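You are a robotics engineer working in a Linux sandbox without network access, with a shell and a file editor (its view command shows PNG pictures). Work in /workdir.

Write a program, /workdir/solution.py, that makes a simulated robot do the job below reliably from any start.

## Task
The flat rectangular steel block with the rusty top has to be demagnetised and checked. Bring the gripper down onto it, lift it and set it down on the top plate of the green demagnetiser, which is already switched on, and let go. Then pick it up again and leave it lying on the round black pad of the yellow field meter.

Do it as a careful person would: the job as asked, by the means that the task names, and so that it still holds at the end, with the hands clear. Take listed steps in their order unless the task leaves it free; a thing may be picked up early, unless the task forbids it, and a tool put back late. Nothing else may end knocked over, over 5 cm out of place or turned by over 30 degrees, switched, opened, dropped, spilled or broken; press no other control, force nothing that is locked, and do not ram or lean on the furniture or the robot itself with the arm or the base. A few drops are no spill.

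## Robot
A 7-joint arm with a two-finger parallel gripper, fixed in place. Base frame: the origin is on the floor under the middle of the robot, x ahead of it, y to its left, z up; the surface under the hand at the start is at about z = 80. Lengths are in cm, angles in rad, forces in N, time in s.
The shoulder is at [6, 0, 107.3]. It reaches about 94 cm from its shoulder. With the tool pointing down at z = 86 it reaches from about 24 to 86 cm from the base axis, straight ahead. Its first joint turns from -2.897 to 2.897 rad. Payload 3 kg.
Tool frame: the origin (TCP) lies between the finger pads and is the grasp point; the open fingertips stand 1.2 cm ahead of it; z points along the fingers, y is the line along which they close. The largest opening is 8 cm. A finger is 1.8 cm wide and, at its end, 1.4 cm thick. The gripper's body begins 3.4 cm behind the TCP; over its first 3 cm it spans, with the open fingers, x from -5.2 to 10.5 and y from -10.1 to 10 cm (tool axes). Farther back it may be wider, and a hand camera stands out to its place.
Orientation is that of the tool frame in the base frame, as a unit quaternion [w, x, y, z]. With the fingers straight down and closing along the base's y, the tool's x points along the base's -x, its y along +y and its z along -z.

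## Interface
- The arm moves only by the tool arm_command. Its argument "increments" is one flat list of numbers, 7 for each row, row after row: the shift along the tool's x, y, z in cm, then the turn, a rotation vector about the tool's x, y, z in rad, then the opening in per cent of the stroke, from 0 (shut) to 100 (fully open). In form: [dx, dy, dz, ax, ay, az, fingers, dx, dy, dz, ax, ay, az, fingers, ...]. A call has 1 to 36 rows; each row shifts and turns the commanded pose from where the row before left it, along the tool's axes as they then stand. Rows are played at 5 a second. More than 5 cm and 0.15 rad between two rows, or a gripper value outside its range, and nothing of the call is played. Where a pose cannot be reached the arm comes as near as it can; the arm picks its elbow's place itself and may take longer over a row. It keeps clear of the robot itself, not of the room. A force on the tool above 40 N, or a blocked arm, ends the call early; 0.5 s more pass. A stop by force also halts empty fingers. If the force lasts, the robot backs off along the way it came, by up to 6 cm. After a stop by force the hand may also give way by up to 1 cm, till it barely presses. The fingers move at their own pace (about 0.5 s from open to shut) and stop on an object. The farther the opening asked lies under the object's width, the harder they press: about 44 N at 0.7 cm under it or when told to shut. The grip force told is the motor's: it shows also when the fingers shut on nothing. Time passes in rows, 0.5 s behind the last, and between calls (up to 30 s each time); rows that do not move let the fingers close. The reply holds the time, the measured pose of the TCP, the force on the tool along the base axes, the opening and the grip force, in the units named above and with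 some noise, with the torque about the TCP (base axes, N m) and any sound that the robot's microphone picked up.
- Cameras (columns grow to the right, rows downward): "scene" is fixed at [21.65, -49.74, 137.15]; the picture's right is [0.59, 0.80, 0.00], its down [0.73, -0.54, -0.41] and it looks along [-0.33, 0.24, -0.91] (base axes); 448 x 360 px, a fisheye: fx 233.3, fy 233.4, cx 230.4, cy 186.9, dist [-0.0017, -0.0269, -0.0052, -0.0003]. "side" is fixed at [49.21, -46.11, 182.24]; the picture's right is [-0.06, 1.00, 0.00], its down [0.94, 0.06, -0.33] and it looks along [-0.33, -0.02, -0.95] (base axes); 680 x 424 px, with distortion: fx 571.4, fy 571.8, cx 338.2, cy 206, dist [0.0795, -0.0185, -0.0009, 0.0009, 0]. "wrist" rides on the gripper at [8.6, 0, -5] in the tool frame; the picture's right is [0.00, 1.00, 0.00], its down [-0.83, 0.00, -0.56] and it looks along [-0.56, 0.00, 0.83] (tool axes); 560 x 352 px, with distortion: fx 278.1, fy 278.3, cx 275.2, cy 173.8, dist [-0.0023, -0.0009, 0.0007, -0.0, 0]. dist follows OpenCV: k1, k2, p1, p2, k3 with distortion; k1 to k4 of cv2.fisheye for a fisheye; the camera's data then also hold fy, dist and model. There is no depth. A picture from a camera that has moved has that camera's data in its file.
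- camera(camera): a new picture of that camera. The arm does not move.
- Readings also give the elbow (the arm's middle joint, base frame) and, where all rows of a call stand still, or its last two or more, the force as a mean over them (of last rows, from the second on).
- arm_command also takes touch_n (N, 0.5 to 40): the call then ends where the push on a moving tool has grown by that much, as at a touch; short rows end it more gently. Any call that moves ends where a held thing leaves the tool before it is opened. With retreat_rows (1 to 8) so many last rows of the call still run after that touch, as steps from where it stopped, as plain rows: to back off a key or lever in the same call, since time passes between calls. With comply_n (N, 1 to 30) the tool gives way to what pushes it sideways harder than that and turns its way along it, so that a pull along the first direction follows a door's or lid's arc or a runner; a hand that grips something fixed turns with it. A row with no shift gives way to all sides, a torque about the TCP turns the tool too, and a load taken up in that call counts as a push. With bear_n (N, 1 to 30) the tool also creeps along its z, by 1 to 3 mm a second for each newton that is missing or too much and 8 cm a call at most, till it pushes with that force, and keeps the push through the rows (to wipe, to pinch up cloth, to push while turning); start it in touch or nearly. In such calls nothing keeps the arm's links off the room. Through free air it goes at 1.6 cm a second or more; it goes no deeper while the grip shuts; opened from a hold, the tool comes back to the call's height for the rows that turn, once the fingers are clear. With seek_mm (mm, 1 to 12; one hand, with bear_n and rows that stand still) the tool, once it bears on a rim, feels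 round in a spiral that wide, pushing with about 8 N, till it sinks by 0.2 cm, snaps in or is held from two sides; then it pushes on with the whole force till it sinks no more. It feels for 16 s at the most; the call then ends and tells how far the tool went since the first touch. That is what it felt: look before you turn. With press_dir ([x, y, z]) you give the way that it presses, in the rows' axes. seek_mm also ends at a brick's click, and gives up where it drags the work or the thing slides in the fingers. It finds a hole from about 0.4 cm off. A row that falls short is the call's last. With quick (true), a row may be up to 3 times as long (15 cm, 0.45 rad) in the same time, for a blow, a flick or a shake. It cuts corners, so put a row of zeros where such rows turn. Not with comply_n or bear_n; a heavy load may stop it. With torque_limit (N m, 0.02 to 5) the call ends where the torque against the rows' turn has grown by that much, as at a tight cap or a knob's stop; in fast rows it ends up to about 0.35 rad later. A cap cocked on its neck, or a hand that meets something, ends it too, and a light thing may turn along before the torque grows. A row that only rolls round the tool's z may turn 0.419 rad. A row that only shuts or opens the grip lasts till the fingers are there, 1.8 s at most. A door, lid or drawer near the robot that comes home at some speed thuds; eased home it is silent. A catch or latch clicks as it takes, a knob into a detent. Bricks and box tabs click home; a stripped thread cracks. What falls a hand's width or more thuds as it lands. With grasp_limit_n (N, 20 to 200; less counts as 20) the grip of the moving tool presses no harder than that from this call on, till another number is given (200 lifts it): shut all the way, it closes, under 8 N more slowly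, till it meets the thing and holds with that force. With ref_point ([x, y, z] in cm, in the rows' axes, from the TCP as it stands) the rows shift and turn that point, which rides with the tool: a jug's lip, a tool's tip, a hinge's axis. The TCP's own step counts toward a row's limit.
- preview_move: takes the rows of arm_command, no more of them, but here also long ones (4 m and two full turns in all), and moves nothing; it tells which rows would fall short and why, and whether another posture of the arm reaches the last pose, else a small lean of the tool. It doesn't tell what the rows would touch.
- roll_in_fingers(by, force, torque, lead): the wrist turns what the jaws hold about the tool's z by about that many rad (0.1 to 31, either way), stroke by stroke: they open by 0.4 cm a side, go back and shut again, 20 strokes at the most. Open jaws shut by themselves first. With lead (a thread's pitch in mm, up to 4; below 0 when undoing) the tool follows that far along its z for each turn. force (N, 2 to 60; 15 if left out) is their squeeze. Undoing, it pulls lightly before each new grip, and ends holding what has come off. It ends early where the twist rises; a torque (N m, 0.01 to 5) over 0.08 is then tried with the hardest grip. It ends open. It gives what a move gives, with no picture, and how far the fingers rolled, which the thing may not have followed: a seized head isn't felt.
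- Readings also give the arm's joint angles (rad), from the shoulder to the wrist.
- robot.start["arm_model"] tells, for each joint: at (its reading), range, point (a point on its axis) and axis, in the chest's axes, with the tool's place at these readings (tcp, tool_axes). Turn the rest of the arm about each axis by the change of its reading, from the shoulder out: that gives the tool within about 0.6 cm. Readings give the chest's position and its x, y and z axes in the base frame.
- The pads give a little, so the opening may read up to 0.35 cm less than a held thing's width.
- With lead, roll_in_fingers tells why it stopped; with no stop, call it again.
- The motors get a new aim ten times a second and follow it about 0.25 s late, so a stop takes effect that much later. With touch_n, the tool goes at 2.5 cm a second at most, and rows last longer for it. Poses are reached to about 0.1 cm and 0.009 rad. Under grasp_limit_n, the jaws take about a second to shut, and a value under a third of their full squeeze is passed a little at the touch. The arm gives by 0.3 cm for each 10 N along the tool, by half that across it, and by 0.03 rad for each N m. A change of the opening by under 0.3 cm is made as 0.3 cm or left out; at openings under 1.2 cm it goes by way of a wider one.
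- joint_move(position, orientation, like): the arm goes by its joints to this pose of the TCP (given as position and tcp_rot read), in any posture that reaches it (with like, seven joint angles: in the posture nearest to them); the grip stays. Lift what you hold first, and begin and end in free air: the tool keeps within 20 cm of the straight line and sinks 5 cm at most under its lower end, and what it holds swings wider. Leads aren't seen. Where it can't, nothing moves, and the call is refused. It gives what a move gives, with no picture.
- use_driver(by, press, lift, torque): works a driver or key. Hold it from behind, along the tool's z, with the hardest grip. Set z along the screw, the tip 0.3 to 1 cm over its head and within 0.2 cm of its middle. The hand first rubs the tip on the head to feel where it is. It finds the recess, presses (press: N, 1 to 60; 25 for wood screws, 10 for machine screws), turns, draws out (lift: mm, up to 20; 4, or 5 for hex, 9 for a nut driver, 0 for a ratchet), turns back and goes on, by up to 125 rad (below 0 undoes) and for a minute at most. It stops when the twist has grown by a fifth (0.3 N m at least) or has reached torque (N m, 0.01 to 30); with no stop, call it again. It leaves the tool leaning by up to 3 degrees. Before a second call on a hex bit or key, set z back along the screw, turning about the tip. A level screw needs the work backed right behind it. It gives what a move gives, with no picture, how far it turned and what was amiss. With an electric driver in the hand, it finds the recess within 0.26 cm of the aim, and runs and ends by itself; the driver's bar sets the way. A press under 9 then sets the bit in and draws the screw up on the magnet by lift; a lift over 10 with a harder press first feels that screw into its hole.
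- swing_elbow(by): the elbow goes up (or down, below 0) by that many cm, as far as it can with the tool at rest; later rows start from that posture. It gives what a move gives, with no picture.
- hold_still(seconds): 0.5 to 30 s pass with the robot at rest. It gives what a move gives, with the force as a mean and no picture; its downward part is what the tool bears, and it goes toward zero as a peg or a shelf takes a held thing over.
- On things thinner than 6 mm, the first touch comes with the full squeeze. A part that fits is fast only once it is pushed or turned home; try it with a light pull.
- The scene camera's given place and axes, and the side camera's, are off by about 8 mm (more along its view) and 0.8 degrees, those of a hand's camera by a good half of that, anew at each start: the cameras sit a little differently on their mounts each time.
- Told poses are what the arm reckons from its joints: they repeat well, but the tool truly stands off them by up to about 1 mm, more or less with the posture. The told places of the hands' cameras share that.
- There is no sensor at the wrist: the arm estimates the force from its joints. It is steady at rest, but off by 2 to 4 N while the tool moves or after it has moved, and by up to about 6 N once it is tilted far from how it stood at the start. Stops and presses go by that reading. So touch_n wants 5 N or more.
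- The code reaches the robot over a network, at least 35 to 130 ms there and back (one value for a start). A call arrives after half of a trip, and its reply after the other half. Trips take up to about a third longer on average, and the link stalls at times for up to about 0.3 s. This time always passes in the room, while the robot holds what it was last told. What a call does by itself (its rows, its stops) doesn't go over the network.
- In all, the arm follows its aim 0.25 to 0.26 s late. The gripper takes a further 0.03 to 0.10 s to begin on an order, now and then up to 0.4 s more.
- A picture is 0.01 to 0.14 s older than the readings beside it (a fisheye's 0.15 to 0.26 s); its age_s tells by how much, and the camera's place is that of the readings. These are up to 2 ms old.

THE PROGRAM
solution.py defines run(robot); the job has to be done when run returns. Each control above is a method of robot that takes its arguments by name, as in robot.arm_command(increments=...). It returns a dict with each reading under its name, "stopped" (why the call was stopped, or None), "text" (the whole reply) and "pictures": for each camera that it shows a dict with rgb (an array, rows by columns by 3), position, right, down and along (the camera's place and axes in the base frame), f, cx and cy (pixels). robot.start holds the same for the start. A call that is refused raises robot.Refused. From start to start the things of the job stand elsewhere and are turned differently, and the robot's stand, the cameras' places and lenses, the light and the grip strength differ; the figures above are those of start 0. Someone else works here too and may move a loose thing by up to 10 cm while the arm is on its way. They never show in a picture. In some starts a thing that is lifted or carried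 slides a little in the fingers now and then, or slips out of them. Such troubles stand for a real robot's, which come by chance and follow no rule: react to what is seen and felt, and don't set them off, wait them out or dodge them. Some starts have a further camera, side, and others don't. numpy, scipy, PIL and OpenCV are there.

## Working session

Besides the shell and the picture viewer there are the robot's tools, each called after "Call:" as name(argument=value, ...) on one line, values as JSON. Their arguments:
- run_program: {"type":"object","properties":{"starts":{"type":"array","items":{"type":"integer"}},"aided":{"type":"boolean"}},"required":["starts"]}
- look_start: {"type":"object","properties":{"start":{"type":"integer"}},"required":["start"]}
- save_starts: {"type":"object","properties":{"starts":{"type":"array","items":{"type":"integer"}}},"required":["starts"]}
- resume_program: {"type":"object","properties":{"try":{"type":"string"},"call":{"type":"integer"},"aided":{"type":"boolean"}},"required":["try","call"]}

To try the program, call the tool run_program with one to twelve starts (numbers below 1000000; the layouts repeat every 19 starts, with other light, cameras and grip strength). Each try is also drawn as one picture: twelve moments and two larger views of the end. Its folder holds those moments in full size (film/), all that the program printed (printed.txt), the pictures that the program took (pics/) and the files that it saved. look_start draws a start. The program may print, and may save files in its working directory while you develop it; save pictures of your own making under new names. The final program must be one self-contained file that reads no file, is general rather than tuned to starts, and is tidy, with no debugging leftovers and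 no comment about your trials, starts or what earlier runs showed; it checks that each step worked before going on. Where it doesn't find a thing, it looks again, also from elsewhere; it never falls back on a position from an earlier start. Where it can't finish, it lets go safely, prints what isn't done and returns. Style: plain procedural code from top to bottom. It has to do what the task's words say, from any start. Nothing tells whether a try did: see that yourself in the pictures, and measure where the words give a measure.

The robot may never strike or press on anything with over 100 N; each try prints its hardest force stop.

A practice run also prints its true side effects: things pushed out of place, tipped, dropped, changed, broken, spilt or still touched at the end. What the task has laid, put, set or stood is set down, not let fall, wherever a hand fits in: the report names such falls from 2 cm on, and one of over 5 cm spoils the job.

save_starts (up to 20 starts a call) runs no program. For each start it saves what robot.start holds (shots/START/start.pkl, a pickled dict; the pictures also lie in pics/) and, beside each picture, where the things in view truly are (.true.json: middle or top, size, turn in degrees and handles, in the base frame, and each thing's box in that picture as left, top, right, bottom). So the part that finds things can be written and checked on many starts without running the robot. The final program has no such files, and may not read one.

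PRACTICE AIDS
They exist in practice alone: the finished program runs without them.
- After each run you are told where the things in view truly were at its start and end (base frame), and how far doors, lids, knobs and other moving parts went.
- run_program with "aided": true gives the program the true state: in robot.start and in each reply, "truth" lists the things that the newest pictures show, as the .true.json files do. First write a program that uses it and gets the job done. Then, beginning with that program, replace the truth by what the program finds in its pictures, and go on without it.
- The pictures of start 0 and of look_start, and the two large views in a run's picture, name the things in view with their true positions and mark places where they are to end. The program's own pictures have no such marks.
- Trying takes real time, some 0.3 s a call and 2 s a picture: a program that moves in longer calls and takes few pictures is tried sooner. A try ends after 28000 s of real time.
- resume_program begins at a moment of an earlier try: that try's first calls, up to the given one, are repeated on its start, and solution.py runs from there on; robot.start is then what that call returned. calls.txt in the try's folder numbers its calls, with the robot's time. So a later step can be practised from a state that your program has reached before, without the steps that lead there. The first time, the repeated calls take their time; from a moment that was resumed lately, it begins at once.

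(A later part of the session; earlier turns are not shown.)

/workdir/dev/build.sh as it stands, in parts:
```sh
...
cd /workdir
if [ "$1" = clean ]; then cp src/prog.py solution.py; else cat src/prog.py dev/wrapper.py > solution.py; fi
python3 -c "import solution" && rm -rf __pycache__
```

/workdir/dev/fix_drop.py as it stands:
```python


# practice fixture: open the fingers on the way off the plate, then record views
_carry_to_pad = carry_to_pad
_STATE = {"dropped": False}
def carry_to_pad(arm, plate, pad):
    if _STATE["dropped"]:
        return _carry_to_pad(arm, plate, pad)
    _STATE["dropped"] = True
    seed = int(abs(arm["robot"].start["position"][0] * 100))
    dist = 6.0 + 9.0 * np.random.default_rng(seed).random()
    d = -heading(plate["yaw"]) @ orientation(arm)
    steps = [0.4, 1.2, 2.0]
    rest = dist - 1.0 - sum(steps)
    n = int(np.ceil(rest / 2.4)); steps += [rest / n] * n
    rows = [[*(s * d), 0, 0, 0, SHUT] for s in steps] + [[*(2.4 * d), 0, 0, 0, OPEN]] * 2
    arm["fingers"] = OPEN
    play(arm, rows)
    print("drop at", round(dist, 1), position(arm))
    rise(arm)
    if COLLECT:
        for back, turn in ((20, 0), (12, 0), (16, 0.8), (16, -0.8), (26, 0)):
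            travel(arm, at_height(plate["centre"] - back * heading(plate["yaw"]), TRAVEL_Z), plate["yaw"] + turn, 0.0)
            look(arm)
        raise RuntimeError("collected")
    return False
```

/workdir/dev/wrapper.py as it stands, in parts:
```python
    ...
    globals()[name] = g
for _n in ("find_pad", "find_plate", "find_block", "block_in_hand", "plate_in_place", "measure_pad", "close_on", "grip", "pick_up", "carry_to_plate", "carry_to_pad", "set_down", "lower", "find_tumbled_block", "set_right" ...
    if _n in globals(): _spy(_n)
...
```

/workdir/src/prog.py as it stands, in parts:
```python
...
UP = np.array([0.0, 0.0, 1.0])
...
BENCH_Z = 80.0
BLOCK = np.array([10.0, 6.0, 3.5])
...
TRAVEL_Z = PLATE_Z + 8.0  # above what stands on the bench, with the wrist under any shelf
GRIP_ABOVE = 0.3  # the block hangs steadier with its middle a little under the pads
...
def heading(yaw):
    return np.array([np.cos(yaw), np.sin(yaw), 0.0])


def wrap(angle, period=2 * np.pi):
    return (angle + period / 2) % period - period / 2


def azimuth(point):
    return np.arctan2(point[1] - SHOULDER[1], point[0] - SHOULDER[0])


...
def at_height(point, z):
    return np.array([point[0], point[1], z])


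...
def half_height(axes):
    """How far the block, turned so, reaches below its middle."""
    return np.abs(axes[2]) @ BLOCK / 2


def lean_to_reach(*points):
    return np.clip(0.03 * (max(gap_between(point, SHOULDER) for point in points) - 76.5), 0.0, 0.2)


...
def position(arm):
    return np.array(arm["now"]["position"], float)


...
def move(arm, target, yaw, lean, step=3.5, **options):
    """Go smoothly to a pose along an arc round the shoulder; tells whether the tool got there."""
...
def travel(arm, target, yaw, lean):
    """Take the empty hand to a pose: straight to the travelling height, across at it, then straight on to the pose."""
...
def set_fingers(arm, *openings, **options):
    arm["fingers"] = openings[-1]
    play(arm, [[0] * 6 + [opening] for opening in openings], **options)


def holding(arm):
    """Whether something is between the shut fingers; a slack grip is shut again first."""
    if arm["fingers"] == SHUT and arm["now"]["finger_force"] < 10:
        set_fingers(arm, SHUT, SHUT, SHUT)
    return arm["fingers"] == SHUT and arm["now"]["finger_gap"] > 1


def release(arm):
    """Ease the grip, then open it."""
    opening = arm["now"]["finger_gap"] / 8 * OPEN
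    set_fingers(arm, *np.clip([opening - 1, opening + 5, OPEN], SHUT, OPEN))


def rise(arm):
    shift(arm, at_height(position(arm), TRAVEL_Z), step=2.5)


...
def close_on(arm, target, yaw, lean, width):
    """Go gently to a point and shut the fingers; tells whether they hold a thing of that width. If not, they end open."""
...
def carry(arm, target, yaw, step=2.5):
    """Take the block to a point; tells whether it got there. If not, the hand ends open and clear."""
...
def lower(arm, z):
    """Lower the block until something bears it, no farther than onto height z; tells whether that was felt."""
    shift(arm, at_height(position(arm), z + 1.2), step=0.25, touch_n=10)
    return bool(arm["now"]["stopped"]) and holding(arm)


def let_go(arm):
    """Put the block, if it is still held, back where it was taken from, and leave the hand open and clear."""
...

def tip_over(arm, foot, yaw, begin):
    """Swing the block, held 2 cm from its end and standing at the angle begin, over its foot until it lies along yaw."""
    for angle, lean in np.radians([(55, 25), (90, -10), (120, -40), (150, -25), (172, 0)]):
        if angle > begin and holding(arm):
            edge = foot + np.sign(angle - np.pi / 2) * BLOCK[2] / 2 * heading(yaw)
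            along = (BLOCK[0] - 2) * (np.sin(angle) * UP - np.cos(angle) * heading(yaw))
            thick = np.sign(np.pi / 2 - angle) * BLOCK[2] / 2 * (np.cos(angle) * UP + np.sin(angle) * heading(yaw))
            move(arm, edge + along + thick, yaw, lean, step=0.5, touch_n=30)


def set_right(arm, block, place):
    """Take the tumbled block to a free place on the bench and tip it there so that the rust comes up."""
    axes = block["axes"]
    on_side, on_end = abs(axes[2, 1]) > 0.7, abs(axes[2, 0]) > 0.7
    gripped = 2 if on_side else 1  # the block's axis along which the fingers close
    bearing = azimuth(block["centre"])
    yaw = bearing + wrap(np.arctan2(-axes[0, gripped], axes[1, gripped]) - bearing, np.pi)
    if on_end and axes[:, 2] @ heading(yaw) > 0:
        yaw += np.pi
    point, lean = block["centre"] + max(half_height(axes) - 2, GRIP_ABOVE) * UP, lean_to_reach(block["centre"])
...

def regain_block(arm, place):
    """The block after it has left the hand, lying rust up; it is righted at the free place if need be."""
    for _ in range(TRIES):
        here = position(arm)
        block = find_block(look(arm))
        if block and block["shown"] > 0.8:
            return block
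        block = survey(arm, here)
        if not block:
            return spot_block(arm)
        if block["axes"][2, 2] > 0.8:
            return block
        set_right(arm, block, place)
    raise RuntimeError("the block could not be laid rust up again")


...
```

```bash
cd /workdir && cat > dev/rec.sh <<'E'
#!/bin/bash
# recovery part of a dev log
for d in "$@"; do echo == $d; awk '/carry_to_pad -> False/{f=1} f' /workdir/runs/$d/log.txt | cut -c1-165 | grep -v "find_pad\|find_plate\|survey/\|find_block -> None\|set_right/carry\|set_right/travel\|set_right/rise\|set_right/set_fingers.*gap [78]\|-> True\|set_right -> \|tip_over -> " | uniq | sed "s/regain_block\///; s/the force on the tool changed.*/TOUCH/; s/'//g" | awk '/pick_up\/grip/{exit} 1' | head -${N:-45}; done
E
chmod +x dev/rec.sh; dev/rec.sh 015_start134 015_start139; N=22 dev/rec.sh 015_start132 015_start128 015_start133
```

```text
== 015_start134
      carry_to_pad -> False
 41 pic look
      TRUE [59.8, -1.4, 81.7] yaw -0.07 tilt 180
      find_tumbled_block -> {centre: [59.81, -1.4, 81.79], yaw: 3.06, score: 0.69, shown: 0.99} up [-0.01, -0.02, -1.0]
 49 t123 set_right/close_on/move [59.75, -1.38, 82.07] F[0.0, 2.0, -0.0] gap 8.00/0  
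 50 t125 set_right/close_on/set_fingers [59.74, -1.4, 82.08] F[-0.0, -0.0, -0.0] gap 6.00/30  
 53 t141 lower/shift/move [41.46, 26.08, 87.86] F[2.0, 2.0, -16.0] gap 6.00/30  
 54 t147 lower/shift/move [41.46, 26.11, 82.09] F[1.0, 1.0, -17.0] gap 6.00/30 stopped in row 26: TOUCH
 55 t148 set_right/release/set_fingers [41.5, 26.15, 82.13] F[0.0, 2.0, 1.0] gap 8.00/0  
 56 t150 set_right/move [43.78, 24.21, 81.7] F[2.0, 2.0, 1.0] gap 8.00/0  
 57 t153 set_right/set_fingers [43.79, 24.19, 81.71] F[2.0, 4.0, 1.0] gap 6.02/18  
 58 t158 set_right/tip_over/move [40.24, 27.41, 87.5] F[1.0, 2.0, -11.0] gap 6.00/17  
 59 t161 set_right/tip_over/move [36.61, 30.68, 88.84] F[2.0, -3.0, 9.0] gap 6.00/17  
 60 t164 set_right/tip_over/move [33.24, 33.54, 87.91] F[4.0, -3.0, 16.0] gap 6.00/18  
 61 t166 set_right/tip_over/move [31.79, 34.77, 86.72] F[1.0, 0.0, -9.0] gap 6.00/18 stopped in row 8: TOUCH
 62 t168 set_right/tip_over/move [31.51, 35.3, 86.64] F[2.0, 3.0, -10.0] gap 6.02/17 stopped in row 5: TOUCH
 63 t169 set_right/release/set_fingers [31.55, 35.29, 86.6] F[0.0, 2.0, 1.0] gap 8.00/0  
 66 pic look
      TRUE [33.1, 34.0, 85.0] yaw -2.27 tilt 90
      find_tumbled_block -> {centre: [33.04, 33.98, 84.99], yaw: -2.31, score: 0.81, shown: 1.0} up [-1.0, -0.0, -0.0]
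 74 t219 set_right/close_on/move [33.01, 33.93, 88.02] F[2.0, 1.0, 1.0] gap 8.00/0  
 75 t220 set_right/close_on/set_fingers [33.04, 33.95, 88.04] F[2.0, 2.0, 1.0] gap 6.02/30  
 78 t232 lower/shift/move [36.44, 30.64, 88.06] F[-0.0, -0.0, -11.0] gap 6.02/30  
 79 t233 lower/shift/move [36.42, 30.62, 88.06] F[2.0, 1.0, -14.0] gap 6.02/30 stopped in row 3: TOUCH
 80 t236 set_right/tip_over/move [33.33, 33.35, 87.77] F[-0.0, 1.0, -16.0] gap 6.00/29  
 81 t239 set_right/tip_over/move [30.52, 35.8, 86.04] F[1.0, 4.0, -1.0] gap 6.00/30  
 82 t242 set_right/tip_over/move [29.38, 36.72, 82.68] F[0.0, 3.0, -5.0] gap 5.98/29  
 83 t244 set_right/release/set_fingers [29.36, 36.66, 82.8] F[1.0, 2.0, -0.0] gap 8.00/0  
 86 pic look
      TRUE [32.1, 34.3, 81.7] yaw -0.72 tilt 0
      find_block -> {centre: [32.08, 34.26, 81.75], yaw: 2.41, score: 0.62, shown: 0.77} up [0.0, 0.0, 1.0]
      TRUE [32.1, 34.3, 81.7] yaw -0.72 tilt 0
      find_tumbled_block -> {centre: [32.07, 34.21, 81.74], yaw: 2.41, score: 0.78, shown: 1.0} up [-0.02, 0.01, 1.0]
 93 t288 pick_up/hover_over/travel/move [32.07, 34.24, 96.56] F[1.0, 0.0, 0.0] gap 8.00/0  
 94 pic pick_up/hover_over/spot_block/look
      TRUE [32.1, 34.3, 81.7] yaw -0.72 tilt 0
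      find_block -> {centre: [32.07, 34.27, 81.75], yaw: 2.43, score: 0.78, shown: 1.0} up [0.0, 0.0, 1.0]
 95 t292 pick_up/hover_over/move [32.05, 34.23, 88.78] F[1.0, 2.0, 2.0] gap 8.00/0  
 96 pic pick_up/hover_over/spot_block/look
      TRUE [32.1, 34.3, 81.7] yaw -0.72 tilt 0
      find_block -> {centre: [32.09, 34.32, 81.75], yaw: 2.42, score: 0.77, shown: 1.0} up [0.0, 0.0, 1.0]
 97 t296 grip/close_on/move [32.05, 34.32, 82.03] F[0.0, 3.0, -0.0] gap 8.00/0  
 98 t298 grip/close_on/set_fingers [32.05, 34.29, 82.03] F[-1.0, 1.0, -1.0] gap 6.00/30  
 99 pic grip/block_in_hand/look
      TRUE [32.1, 34.3, 81.8] yaw -0.72 tilt 0
== 015_start139
      carry_to_pad -> False
 39 pic look
      TRUE [61.0, -0.8, 81.7] yaw -0.12 tilt 180
      find_tumbled_block -> {centre: [60.98, -0.84, 81.86], yaw: 3.02, score: 0.7, shown: 0.97} up [-0.0, -0.03, -1.0]
 47 t113 set_right/close_on/move [60.95, -0.76, 84.71] F[1.0, -0.0, 1.0] gap 7.98/0 stopped in row 20: TOUCH
      close_on -> False
 49 pic look
      TRUE [61.5, -9.1, 81.7] yaw -0.12 tilt 180
      find_tumbled_block -> {centre: [61.3, -9.03, 81.81], yaw: 3.01, score: 0.67, shown: 0.92} up [0.01, -0.01, -1.0]
 57 t158 set_right/close_on/move [61.3, -9.04, 82.15] F[1.0, 0.0, -1.0] gap 8.01/0  
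 58 t160 set_right/close_on/set_fingers [61.29, -9.07, 82.16] F[2.0, -2.0, 0.0] gap 6.00/33  
 61 t176 lower/shift/move [42.69, 6.49, 87.9] F[0.0, 0.0, -16.0] gap 6.00/34  
 62 t181 lower/shift/move [42.77, 6.45, 82.17] F[-1.0, -0.0, -15.0] gap 6.00/34 stopped in row 25: TOUCH
 63 t183 set_right/release/set_fingers [42.75, 6.43, 82.2] F[-0.0, 1.0, 0.0] gap 8.01/0  
 64 t185 set_right/move [43.93, 3.76, 81.72] F[1.0, 2.0, 1.0] gap 7.98/0  
 65 t188 set_right/set_fingers [43.98, 3.67, 81.68] F[4.0, -0.0, -1.0] gap 6.00/20  
 66 t192 set_right/tip_over/move [41.82, 8.1, 87.27] F[2.0, -1.0, -11.0] gap 6.00/20  
 67 t196 set_right/tip_over/move [40.02, 12.46, 88.9] F[-2.0, -4.0, 13.0] gap 6.00/20  
 68 t199 set_right/tip_over/move [38.15, 16.47, 87.85] F[1.0, 2.0, 17.0] gap 6.00/20  
 69 t202 set_right/tip_over/move [36.4, 19.75, 85.59] F[-2.0, 4.0, 18.0] gap 6.00/20  
 70 t203 set_right/tip_over/move [36.31, 20.19, 85.36] F[-1.0, 3.0, -6.0] gap 6.00/20 stopped in row 4: the force on the tool passed its limit at 40 N (the  
 71 t205 set_right/release/set_fingers [36.31, 20.21, 85.34] F[-2.0, 2.0, 0.0] gap 8.01/0  
 74 pic look
      TRUE [37.4, 18.4, 81.7] yaw -1.19 tilt 0
      find_block -> {centre: [37.31, 18.36, 81.75], yaw: 1.95, score: 0.79, shown: 1.0} up [0.0, 0.0, 1.0]
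 75 t211 pick_up/hover_over/move [37.32, 18.34, 88.71] F[1.0, -0.0, 0.0] gap 8.01/0  
 76 pic pick_up/hover_over/spot_block/look
      TRUE [37.4, 18.4, 81.7] yaw -1.19 tilt 0
      find_block -> {centre: [37.28, 18.44, 81.75], yaw: 1.95, score: 0.8, shown: 1.0} up [0.0, 0.0, 1.0]
 77 t216 grip/close_on/move [37.3, 18.4, 82.02] F[0.0, -1.0, -1.0] gap 8.01/0  
 78 t217 grip/close_on/set_fingers [37.29, 18.39, 82.03] F[-1.0, -0.0, 1.0] gap 6.00/34  
 79 pic grip/block_in_hand/look
      TRUE [37.4, 18.4, 81.7] yaw -1.19 tilt 0
      block_in_hand -> {centre: [37.29, 18.44, 81.74], yaw: 1.96, score: 0.53, shown: 0.72} up [-0.02, 0.0, 1.0]
 80 t220 pick_up/carry/move [37.2, 18.47, 93.43] F[-1.0, -0.0, -17.0] gap 6.00/34  
 81 t223 carry_to_pad/carry_to_pad/carry/move [36.53, -2.93, 93.57] F[1.0, 2.0, -16.0] gap 6.00/34  
 82 pic carry_to_pad/carry_to_pad/look
      TRUE [36.6, -3.1, 93.3] yaw -1.57 tilt 0
 83 pic carry_to_pad/above/block_in_hand/look
      TRUE [36.6, -3.1, 93.3] yaw -1.57 tilt 0
      block_in_hand -> {centre: [36.57, -2.89, 93.28], yaw: 1.58, score: 0.51, shown: 0.72} up [-0.01, 0.0, 1.0]
 84 t225 carry_to_pad/carry_to_pad/carry/move [36.41, -5.25, 88.7] F[-0.0, 1.0, -16.0] gap 6.00/34  
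 85 t229 lower/shift/move [36.49, -5.32, 86.27] F[1.0, -0.0, -16.0] gap 6.00/34 stopped in row 15: TOUCH
 86 t230 set_down/release/set_fingers [36.54, -5.28, 86.26] F[-1.0, 1.0, 0.0] gap 8.01/0  
 87 t233 set_down/rise/shift/move [36.44, -5.26, 96.45] F[1.0, -0.0, 0.0] gap 8.01/0  
== 015_start132
      carry_to_pad -> False
 46 pic look
      TRUE [65.9, 2.3, 81.7] yaw 2.62 tilt 180
      find_tumbled_block -> {centre: [65.75, 2.3, 81.97], yaw: 2.62, score: 0.66, shown: 0.98} up [0.02, -0.0, -1.0]
 54 t128 set_right/close_on/move [65.72, 2.27, 82.23] F[0.0, 1.0, 0.0] gap 8.01/0  
 55 t129 set_right/close_on/set_fingers [65.74, 2.3, 82.24] F[1.0, 1.0, -0.0] gap 6.01/38  
 58 t147 lower/shift/move [41.44, 46.95, 87.86] F[2.0, 0.0, -17.0] gap 6.01/38  
 59 t152 lower/shift/move [41.46, 46.91, 82.28] F[0.0, 0.0, -16.0] gap 6.01/38 stopped in row 25: TOUCH
 60 t154 set_right/release/set_fingers [41.45, 46.97, 82.35] F[1.0, 0.0, -1.0] gap 8.01/0  
 61 t156 set_right/move [43.8, 45.41, 81.67] F[-0.0, 1.0, -1.0] gap 8.01/0  
 62 t159 set_right/set_fingers [43.81, 45.42, 81.68] F[-1.0, -2.0, 6.0] gap 6.05/19  
 63 t164 set_right/tip_over/move [39.43, 47.7, 87.2] F[1.0, 0.0, -16.0] gap 6.01/20  
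 64 t167 set_right/tip_over/move [35.3, 50.02, 88.74] F[3.0, -1.0, 2.0] gap 6.01/19  
 65 t170 set_right/tip_over/move [31.27, 52.02, 88.25] F[3.0, -0.0, 13.0] gap 6.01/20  
 66 t173 set_right/tip_over/move [28.06, 53.42, 85.22] F[1.0, 3.0, 6.0] gap 6.01/20  
 67 t176 set_right/tip_over/move [26.69, 54.13, 82.4] F[-1.0, 0.0, -5.0] gap 5.21/18 stopped in row 9: the held thing left the tool; the commanded pose is  
 68 t177 set_right/release/set_fingers [26.72, 54.14, 82.39] F[1.0, 0.0, -2.0] gap 8.01/0  
 71 pic look
      TRUE [32.0, 51.1, 81.7] yaw 2.67 tilt 0
      find_block -> {centre: [32.5, 50.73, 81.75], yaw: 2.63, score: 0.46, shown: 0.63} up [0.0, 0.0, 1.0]
      TRUE [32.0, 51.1, 81.7] yaw 2.67 tilt 0
      find_tumbled_block -> {centre: [31.97, 50.92, 81.44], yaw: 2.66, score: 0.62, shown: 0.89} up [-0.02, 0.1, 1.0]
== 015_start128
      carry_to_pad -> False
 37 pic look
      TRUE [69.1, -4.0, 85.0] yaw 2.57 tilt 90
      find_tumbled_block -> {centre: [68.95, -3.96, 85.2], yaw: -0.6, score: 0.67, shown: 0.93} up [-1.0, 0.01, -0.02]
 45 t110 set_right/close_on/move [69.02, -3.96, 88.19] F[-2.0, 0.0, -1.0] gap 8.01/0  
 46 t111 set_right/close_on/set_fingers [69.03, -3.96, 88.21] F[-1.0, 1.0, -0.0] gap 5.99/41  
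 49 t127 lower/shift/move [41.62, 38.18, 88.25] F[-1.0, 2.0, -14.0] gap 5.99/41 stopped in row 36: TOUCH
 50 t131 set_right/tip_over/move [38.29, 40.85, 87.88] F[-2.0, -2.0, -16.0] gap 5.99/42  
 51 t134 set_right/tip_over/move [35.42, 43.39, 86.08] F[-2.0, 3.0, 2.0] gap 5.99/41  
 52 t136 set_right/tip_over/move [34.42, 44.06, 82.58] F[-2.0, -0.0, -7.0] gap 5.99/41  
 53 t139 set_right/release/set_fingers [34.35, 43.99, 82.72] F[-2.0, 0.0, 1.0] gap 8.01/0  
 56 pic look
      TRUE [37.3, 41.6, 81.7] yaw -0.70 tilt 0
      find_block -> {centre: [37.21, 41.58, 81.75], yaw: 2.43, score: 0.59, shown: 0.77} up [0.0, 0.0, 1.0]
      TRUE [37.3, 41.6, 81.7] yaw -0.70 tilt 0
      find_tumbled_block -> {centre: [37.17, 41.48, 81.85], yaw: 2.44, score: 0.74, shown: 0.98} up [-0.01, 0.0, 1.0]
 63 t182 pick_up/hover_over/travel/move [37.24, 41.5, 96.45] F[-2.0, 0.0, -1.0] gap 8.01/0  
 64 pic pick_up/hover_over/spot_block/look
      TRUE [37.3, 41.6, 81.7] yaw -0.70 tilt 0
      find_block -> {centre: [37.23, 41.6, 81.75], yaw: 2.44, score: 0.75, shown: 0.97} up [0.0, 0.0, 1.0]
 65 t185 pick_up/hover_over/move [37.16, 41.57, 88.81] F[-1.0, 0.0, 0.0] gap 8.01/0  
 66 pic pick_up/hover_over/spot_block/look
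== 015_start133
      carry_to_pad -> False
 39 pic look
      TRUE [1.8, -67.4, 83.6] yaw 2.15 tilt 20
      find_block -> {centre: [2.03, -67.44, 84.58], yaw: 2.13, score: 0.55, shown: 0.71} up [0.0, 0.0, 1.0]
      TRUE [1.8, -67.4, 83.6] yaw 2.15 tilt 20
      find_tumbled_block -> {centre: [1.78, -67.41, 83.69], yaw: 2.13, score: 0.77, shown: 0.99} up [-0.3, 0.15, 0.94]
 46 t109 pick_up/hover_over/travel/move [1.82, -67.4, 96.46] F[-2.0, 0.0, -2.0] gap 8.01/0  
 47 pic pick_up/hover_over/spot_block/look
      TRUE [1.8, -67.4, 83.6] yaw 2.15 tilt 20
      find_block -> {centre: [2.08, -67.24, 84.58], yaw: 2.11, score: 0.59, shown: 0.87} up [0.0, 0.0, 1.0]
 48 t112 pick_up/hover_over/move [2.04, -67.27, 91.66] F[-1.0, 0.0, -0.0] gap 8.01/0  
 49 pic pick_up/hover_over/spot_block/look
      TRUE [1.8, -67.4, 83.6] yaw 2.15 tilt 20
      find_block -> {centre: [1.76, -67.38, 84.58], yaw: 2.15, score: 0.51, shown: 0.8} up [0.0, 0.0, 1.0]
 50 t116 grip/close_on/move [1.75, -67.33, 84.84] F[-1.0, 0.0, 1.0] gap 8.01/0  
 51 t118 grip/close_on/set_fingers [1.74, -67.26, 84.93] F[-1.0, 4.0, 3.0] gap 6.24/38  
 52 pic grip/block_in_hand/look
      TRUE [1.7, -67.4, 83.6] yaw 2.15 tilt 20
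      block_in_hand -> {centre: [1.81, -67.43, 83.6], yaw: -0.99, score: 0.61, shown: 0.85} up [0.3, 0.0, 0.95]
 53 t120 pick_up/carry/move [1.73, -67.36, 93.38] F[-0.0, -1.0, -18.0] gap 6.00/38  
 54 t122 carry_to_pad/carry_to_pad/carry/move [-1.88, -62.32, 93.48] F[-2.0, 0.0, -17.0] gap 6.00/38  
 55 t126 carry_to_pad/carry_to_pad/carry/move [8.9, -45.09, 93.45] F[-3.0, 0.0, -16.0] gap 6.00/38  
```

```bash
cd /workdir && python3 - <<'E'
p='src/prog.py'; s=open(p).read()
old=s[s.index('def tip_over('):s.index('def regain_block(')]
new='''def tip_over(arm, edge, yaw, stages):
    """Tip the block about its edge on the bench, letting it swivel between the pads.

    Each stage gives the angle tipped so far and the tool's lean, in degrees.
    """
    spoke = position(arm) - edge
    for angle, lean in np.radians(stages):
        if holding(arm):
            turn = Rotation.from_rotvec(angle * heading(yaw + np.pi / 2))
            move(arm, edge + turn.apply(spoke), yaw, lean, step=0.5, touch_n=30)


def quarter_turn(arm, block, place):
    """Take the tumbled block to a free place. There stand it on end or, if it stands already, lay it down rust up."""
    centre, axes = block["centre"], block["axes"]
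    on_end = abs(axes[2, 0]) > 0.7
    across, upright = (2, 1) if abs(axes[2, 1]) > 0.7 else (1, 2)
    yaw = azimuth(centre) + wrap(np.arctan2(-axes[0, across], axes[1, across]) - azimuth(centre), np.pi)
    if on_end and axes[:, 2] @ heading(yaw) > 0:
        yaw += np.pi
    point, lean = centre + max(half_height(axes) - 2, GRIP_ABOVE) * UP, lean_to_reach(centre)
    travel(arm, at_height(point, TRAVEL_Z), yaw, lean)
    new_yaw = azimuth(place) + np.pi / 2
    ahead = heading(new_yaw)
    start = at_height(place - (5 if on_end else 2) * ahead, BENCH_Z)
    if not (close_on(arm, point, yaw, lean, BLOCK[across]) and carry(arm, at_height(point, TRAVEL_Z), yaw, step=1.5)
            and carry(arm, at_height(start, TRAVEL_Z), new_yaw) and lower(arm, BENCH_Z)):
        let_go(arm)
        return
    if on_end:
        tip_over(arm, start + BLOCK[2] / 2 * ahead, new_yaw, [(30, -40), (60, -25), (82, 0)])
    else:
        release(arm)
        if close_on(arm, start - 3 * ahead + (BLOCK[upright] - 1.8) * UP, new_yaw, 0.0, BLOCK[across]):
            tip_over(arm, start + BLOCK[0] / 2 * ahead, new_yaw, [(28, 12), (55, 25), (72, 3), (88, -20)])
    release(arm)
    rise(arm)


'''
s=s.replace(old,new).replace("        set_right(arm, block, place)\n","        quarter_turn(arm, block, place)\n")
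open(p,'w').write(s)
E
sed -i 's/"set_right"/"quarter_turn"/' dev/wrapper.py; sed -i 's/set_right/quarter_turn/g' dev/rec.sh
(cat src/prog.py; echo "COLLECT = False"; cat dev/fix_drop.py dev/wrapper.py) > solution.py && python3 -c "import solution" && rm -rf __pycache__ && echo ok
```

```text
ok
```

Call:
run_program(starts=[135,130,132,129], aided=true)

```text
start 135: the program ran to its end; ended at 485 s after 142 calls; force stops 1, the hardest at 40 N; side effects: flat block was dropped, not set down; flat steel block was let fall 8 cm into its place; picture: runs/016_start135/film.png
truly, at the start (base frame, cm): flat steel block middle [53.6, 18.4, 81.7], turned -29.0 degrees; demagnetiser plate top [77.5, -7.0, 88.5], turned -90.0 degrees; field meter pad top [44.0, -10.0, 84.2], turned -90.0 degrees; field meter on key middle [37.9, -13.8, 84.1], slid to -0.0 (shut 0.0, open 0.2); field meter middle [43.0, -10.0, 82.1], turned -90.0 degrees; gauge zero button middle [43.1, -45.2, 109.3], slid to -0.0 (shut 0.0, open 0.4); steel bush middle [55.5, -8.5, 83.0], turned -84.0 degrees; gauge probe middle [46.5, -47.0, 105.5], slid to 0.0 (shut 0.0, open 10.5); steel bush middle [59.0, -0.5, 82.5], turned -92.0 degrees; steel bush middle [55.5, 7.5, 82.0], turned -100.0 degrees; bench light switch middle [70.9, -31.0, 129.0], turned to -22.0 degrees (shut -22.0, open 22.0); gauge lever middle [41.0, -52.4, 115.7], turned to 0.0 degrees (shut 0.0, open 70.0); height gauge middle [49.0, -47.0, 104.7], turned -90.0 degrees
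truly, at the end (base frame, cm): flat steel block middle [58.1, -6.7, 81.7], turned -176.0 degrees; demagnetiser plate top [77.5, -7.0, 88.5], turned -90.0 degrees; field meter pad top [42.6, -10.2, 84.2], turned -90.0 degrees; steel bush middle [51.0, -8.6, 83.0], turned -73.0 degrees; steel bush middle [59.0, -0.5, 82.5], turned -92.0 degrees; demagnetiser switch middle [68.9, -14.4, 84.4], turned to 22.0 degrees (shut -22.0, open 22.0); wire brush middle [68.2, -10.9, 82.0], turned -91.0 degrees; steel bush middle [55.5, 7.5, 82.0], turned -100.0 degrees; field meter middle [41.6, -10.2, 82.1], turned -90.0 degrees; field meter on key middle [36.5, -14.0, 84.1], slid to -0.0 (shut 0.0, open 0.2); grease tin middle [68.0, 9.5, 81.7], turned -90.0 degrees; tare key middle [64.1, 20.6, 85.0], slid to -0.0 (shut 0.0, open 0.2); demagnetiser cord middle [87.3, -23.1, 83.9]; demagnetiser plug middle [90.8, -25.0, 96.0], turned -90.0 degrees; height gauge middle [49.0, -47.0, 104.7], turned -90.0 degrees; gauge probe middle [46.5, -47.0, 105.5], slid to 0.0 (shut 0.0, open 10.5)
truly, parts that move: field meter on key slides from 0 (shut) to 2 (open) mm: -0 at the start, -0 to -0 on the way, -0 at the end; gauge zero button slides from 0 (shut) to 4 (open) mm: -0 at the start, -0 to -0 on the way, -0 at the end; gauge probe slides from 0 (shut) to 105 (open) mm: 0 at the start, 0 to 0 on the way, 0 at the end; bench light switch turns from -22 (shut) to 22 (open) degrees: -22 at the start, -22 to -22 on the way, -22 at the end; gauge lever turns from 0 (shut) to 70 (open) degrees: 0 at the start, 0 to 0 on the way, 0 at the end; demagnetiser switch turns from -22 (shut) to 22 (open) degrees: 22 at the start, 22 to 22 on the way, 22 at the end; tare key slides from 0 (shut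) to 2 (open) mm: -0 at the start, -0 to -0 on the way, -0 at the end; spray bottle trigger turns from 0 (shut) to 20 (open) degrees: -0 at the start, -0 to -0 on the way, -0 at the end
Done: set the block on the demagnetiser and let go
drop at 9.1 [64.57 -6.81 93.51]
Stopped: the block could not be laid rust up again. Not done: leave the block on the field meter's pad.

start 130: the program ran to its end; ended at 310 s after 104 calls; force stops 0; side effects: none; picture: runs/016_start130/film.png
truly, at the start (base frame, cm): flat steel block middle [33.6, 52.5, 81.7], turned 92.0 degrees; demagnetiser plate top [77.5, -7.0, 88.5], turned -90.0 degrees; field meter pad top [40.0, 8.4, 84.2], turned -90.0 degrees; field meter middle [39.0, 8.4, 82.1], turned -90.0 degrees; field meter on key middle [33.9, 4.6, 84.1], slid to -0.0 (shut 0.0, open 0.2); steel bush middle [51.5, 9.9, 83.0], turned -84.0 degrees; steel bush middle [55.0, 17.9, 82.5], turned -92.0 degrees; steel bush middle [51.5, 25.9, 82.0], turned -100.0 degrees; wire brush middle [64.0, 8.4, 82.0], turned -88.0 degrees; grease tin middle [64.0, 27.9, 81.7], turned -90.0 degrees; tare key middle [60.3, 39.2, 85.0], slid to -0.0 (shut 0.0, open 0.2); demagnetiser switch middle [68.9, -14.4, 84.4], turned to 22.0 degrees (shut -22.0, open 22.0)
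truly, at the end (base frame, cm): flat steel block middle [40.1, 8.4, 85.9], turned -90.0 degrees; demagnetiser plate top [77.5, -7.0, 88.5], turned -90.0 degrees; field meter pad top [40.0, 8.4, 84.2], turned -90.0 degrees; field meter on key middle [33.9, 4.6, 84.1], slid to -0.0 (shut 0.0, open 0.2); field meter middle [39.0, 8.4, 82.1], turned -90.0 degrees; steel bush middle [51.5, 9.9, 83.0], turned -84.0 degrees; steel bush middle [55.0, 17.9, 82.5], turned -92.0 degrees; steel bush middle [51.5, 25.9, 82.0], turned -100.0 degrees; wire brush middle [63.9, 10.7, 82.0], turned -91.0 degrees; grease tin middle [64.0, 28.3, 81.7], turned -90.0 degrees; tare key middle [60.3, 39.2, 85.0], slid to -0.0 (shut 0.0, open 0.2); demagnetiser switch middle [68.9, -14.4, 84.4], turned to 22.0 degrees (shut -22.0, open 22.0)
truly, parts that move: field meter on key slides from 0 (shut) to 2 (open) mm: -0 at the start, -0 to -0 on the way, -0 at the end; tare key slides from 0 (shut) to 2 (open) mm: -0 at the start, -0 to -0 on the way, -0 at the end; demagnetiser switch turns from -22 (shut) to 22 (open) degrees: 22 at the start, 22 to 22 on the way, 22 at the end
Done: set the block on the demagnetiser and let go
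drop at 10.2 [63.21 -7.25 93.53]
Done: leave the block on the field meter's pad

start 132: the program ran to its end; ended at 416 s after 136 calls; force stops 0; side effects: wire brush was pushed out of place; picture: runs/016_start132/film.png
truly, at the start (base frame, cm): flat steel block middle [32.8, 51.8, 81.7], turned 18.0 degrees; demagnetiser plate top [82.5, -2.0, 88.5], turned -90.0 degrees; field meter pad top [45.0, 13.3, 84.2], turned -90.0 degrees; gauge zero button middle [48.1, -40.2, 109.3], slid to -0.0 (shut 0.0, open 0.4); gauge probe middle [51.5, -42.0, 105.5], slid to 0.0 (shut 0.0, open 10.5); gauge on button middle [48.1, -43.8, 109.3], slid to -0.0 (shut 0.0, open 0.4); field meter on key middle [38.9, 9.5, 84.1], slid to -0.0 (shut 0.0, open 0.2); height gauge middle [54.0, -42.0, 104.7], turned -90.0 degrees; gauge lever middle [46.0, -47.4, 115.7], turned to 0.0 degrees (shut 0.0, open 70.0); field meter middle [44.0, 13.3, 82.1], turned -90.0 degrees; steel bush middle [56.5, 14.8, 83.0], turned -84.0 degrees; demagnetiser switch middle [73.9, -9.4, 84.4], turned to 22.0 degrees (shut -22.0, open 22.0)
truly, at the end (base frame, cm): flat steel block middle [45.1, 13.3, 85.9], turned 90.0 degrees; demagnetiser plate top [82.5, -2.0, 88.5], turned -90.0 degrees; field meter pad top [45.0, 13.3, 84.2], turned -90.0 degrees; field meter on key middle [38.9, 9.5, 84.1], slid to -0.0 (shut 0.0, open 0.2); field meter middle [44.0, 13.3, 82.1], turned -90.0 degrees; steel bush middle [56.2, 15.1, 83.0], turned -85.0 degrees; steel bush middle [60.0, 22.8, 82.5], turned -92.0 degrees; wire brush middle [66.7, 16.9, 82.0], turned -148.0 degrees; steel bush middle [56.5, 30.8, 82.0], turned -100.0 degrees; grease tin middle [69.0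, 32.8, 81.7], turned -90.0 degrees; tare key middle [65.3, 44.1, 85.0], slid to -0.0 (shut 0.0, open 0.2); demagnetiser switch middle [73.9, -9.4, 84.4], turned to 22.0 degrees (shut -22.0, open 22.0)
truly, parts that move: gauge zero button slides from 0 (shut) to 4 (open) mm: -0 at the start, -0 to -0 on the way, -0 at the end; gauge probe slides from 0 (shut) to 105 (open) mm: 0 at the start, 0 to 0 on the way, 0 at the end; gauge on button slides from 0 (shut) to 4 (open) mm: -0 at the start, -0 to -0 on the way, -0 at the end; field meter on key slides from 0 (shut) to 2 (open) mm: -0 at the start, -0 to -0 on the way, -0 at the end; gauge lever turns from 0 (shut) to 70 (open) degrees: 0 at the start, 0 to 0 on the way, 0 at the end; demagnetiser switch turns from -22 (shut) to 22 (open) degrees: 22 at the start, 22 to 22 on the way, 22 at the end; tare key slides from 0 (shut) to 2 (open) mm: -0 at the start, -0 to -0 on the way, -0 at the end; spray bottle trigger turns from 0 (shut) to 20 (open) degrees: -0 at the start, -0 to -0 on the way, -0 at the end
Done: set the block on the demagnetiser and let go
drop at 8.3 [69.96 -2.19 93.43]
Done: leave the block on the field meter's pad

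start 129: the program ran to its end; ended at 113 s after 63 calls; force stops 0; side effects: none; picture: runs/016_start129/film.png
truly, at the start (base frame, cm): flat steel block middle [29.3, 53.7, 81.7], turned -128.0 degrees; demagnetiser plate top [82.5, -2.0, 88.5], turned -90.0 degrees; field meter pad top [45.0, 10.4, 84.2], turned -90.0 degrees; steel bush middle [56.5, 27.9, 82.0], turned -100.0 degrees; tare key middle [65.3, 41.2, 85.0], slid to -0.0 (shut 0.0, open 0.2); steel bush middle [60.0, 19.9, 82.5], turned -92.0 degrees; field meter middle [44.0, 10.4, 82.1], turned -90.0 degrees; steel bush middle [56.5, 11.9, 83.0], turned -84.0 degrees; field meter on key middle [38.9, 6.6, 84.1], slid to -0.0 (shut 0.0, open 0.2); grease tin middle [69.0, 29.9, 81.7], turned -90.0 degrees; flanged stub middle [56.5, 59.4, 82.2], turned -90.0 degrees
truly, at the end (base frame, cm): flat steel block middle [45.0, 10.0, 85.9], turned -91.0 degrees; demagnetiser plate top [82.5, -2.0, 88.5], turned -90.0 degrees; field meter pad top [45.0, 10.4, 84.2], turned -90.0 degrees; field meter on key middle [38.9, 6.6, 84.1], slid to -0.0 (shut 0.0, open 0.2); field meter middle [44.0, 10.4, 82.1], turned -90.0 degrees; steel bush middle [56.5, 11.9, 83.0], turned -84.0 degrees; steel bush middle [60.0, 19.9, 82.5], turned -92.0 degrees; steel bush middle [56.5, 27.9, 82.0], turned -100.0 degrees; wire brush middle [71.8, 13.6, 82.0], turned -82.0 degrees; grease tin middle [69.0, 31.2, 81.7], turned -90.0 degrees; demagnetiser switch middle [73.9, -9.4, 84.4], turned to 22.0 degrees (shut -22.0, open 22.0); tare key middle [65.3, 41.2, 85.0], slid to -0.0 (shut 0.0, open 0.2)
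truly, parts that move: tare key slides from 0 (shut) to 2 (open) mm: -0 at the start, -0 to -0 on the way, -0 at the end; field meter on key slides from 0 (shut) to 2 (open) mm: -0 at the start, -0 to -0 on the way, -0 at the end; demagnetiser switch turns from -22 (shut) to 22 (open) degrees: 22 at the start, 22 to 22 on the way, 22 at the end; spray bottle trigger turns from 0 (shut) to 20 (open) degrees: -0 at the start, -0 to -0 on the way, -0 at the end; gauge probe slides from 0 (shut) to 105 (open) mm: 0 at the start, 0 to 0 on the way, 0 at the end
Done: set the block on the demagnetiser and let go
drop at 12.3 [66.06 -1.81 93.45]
Done: leave the block on the field meter's pad
```

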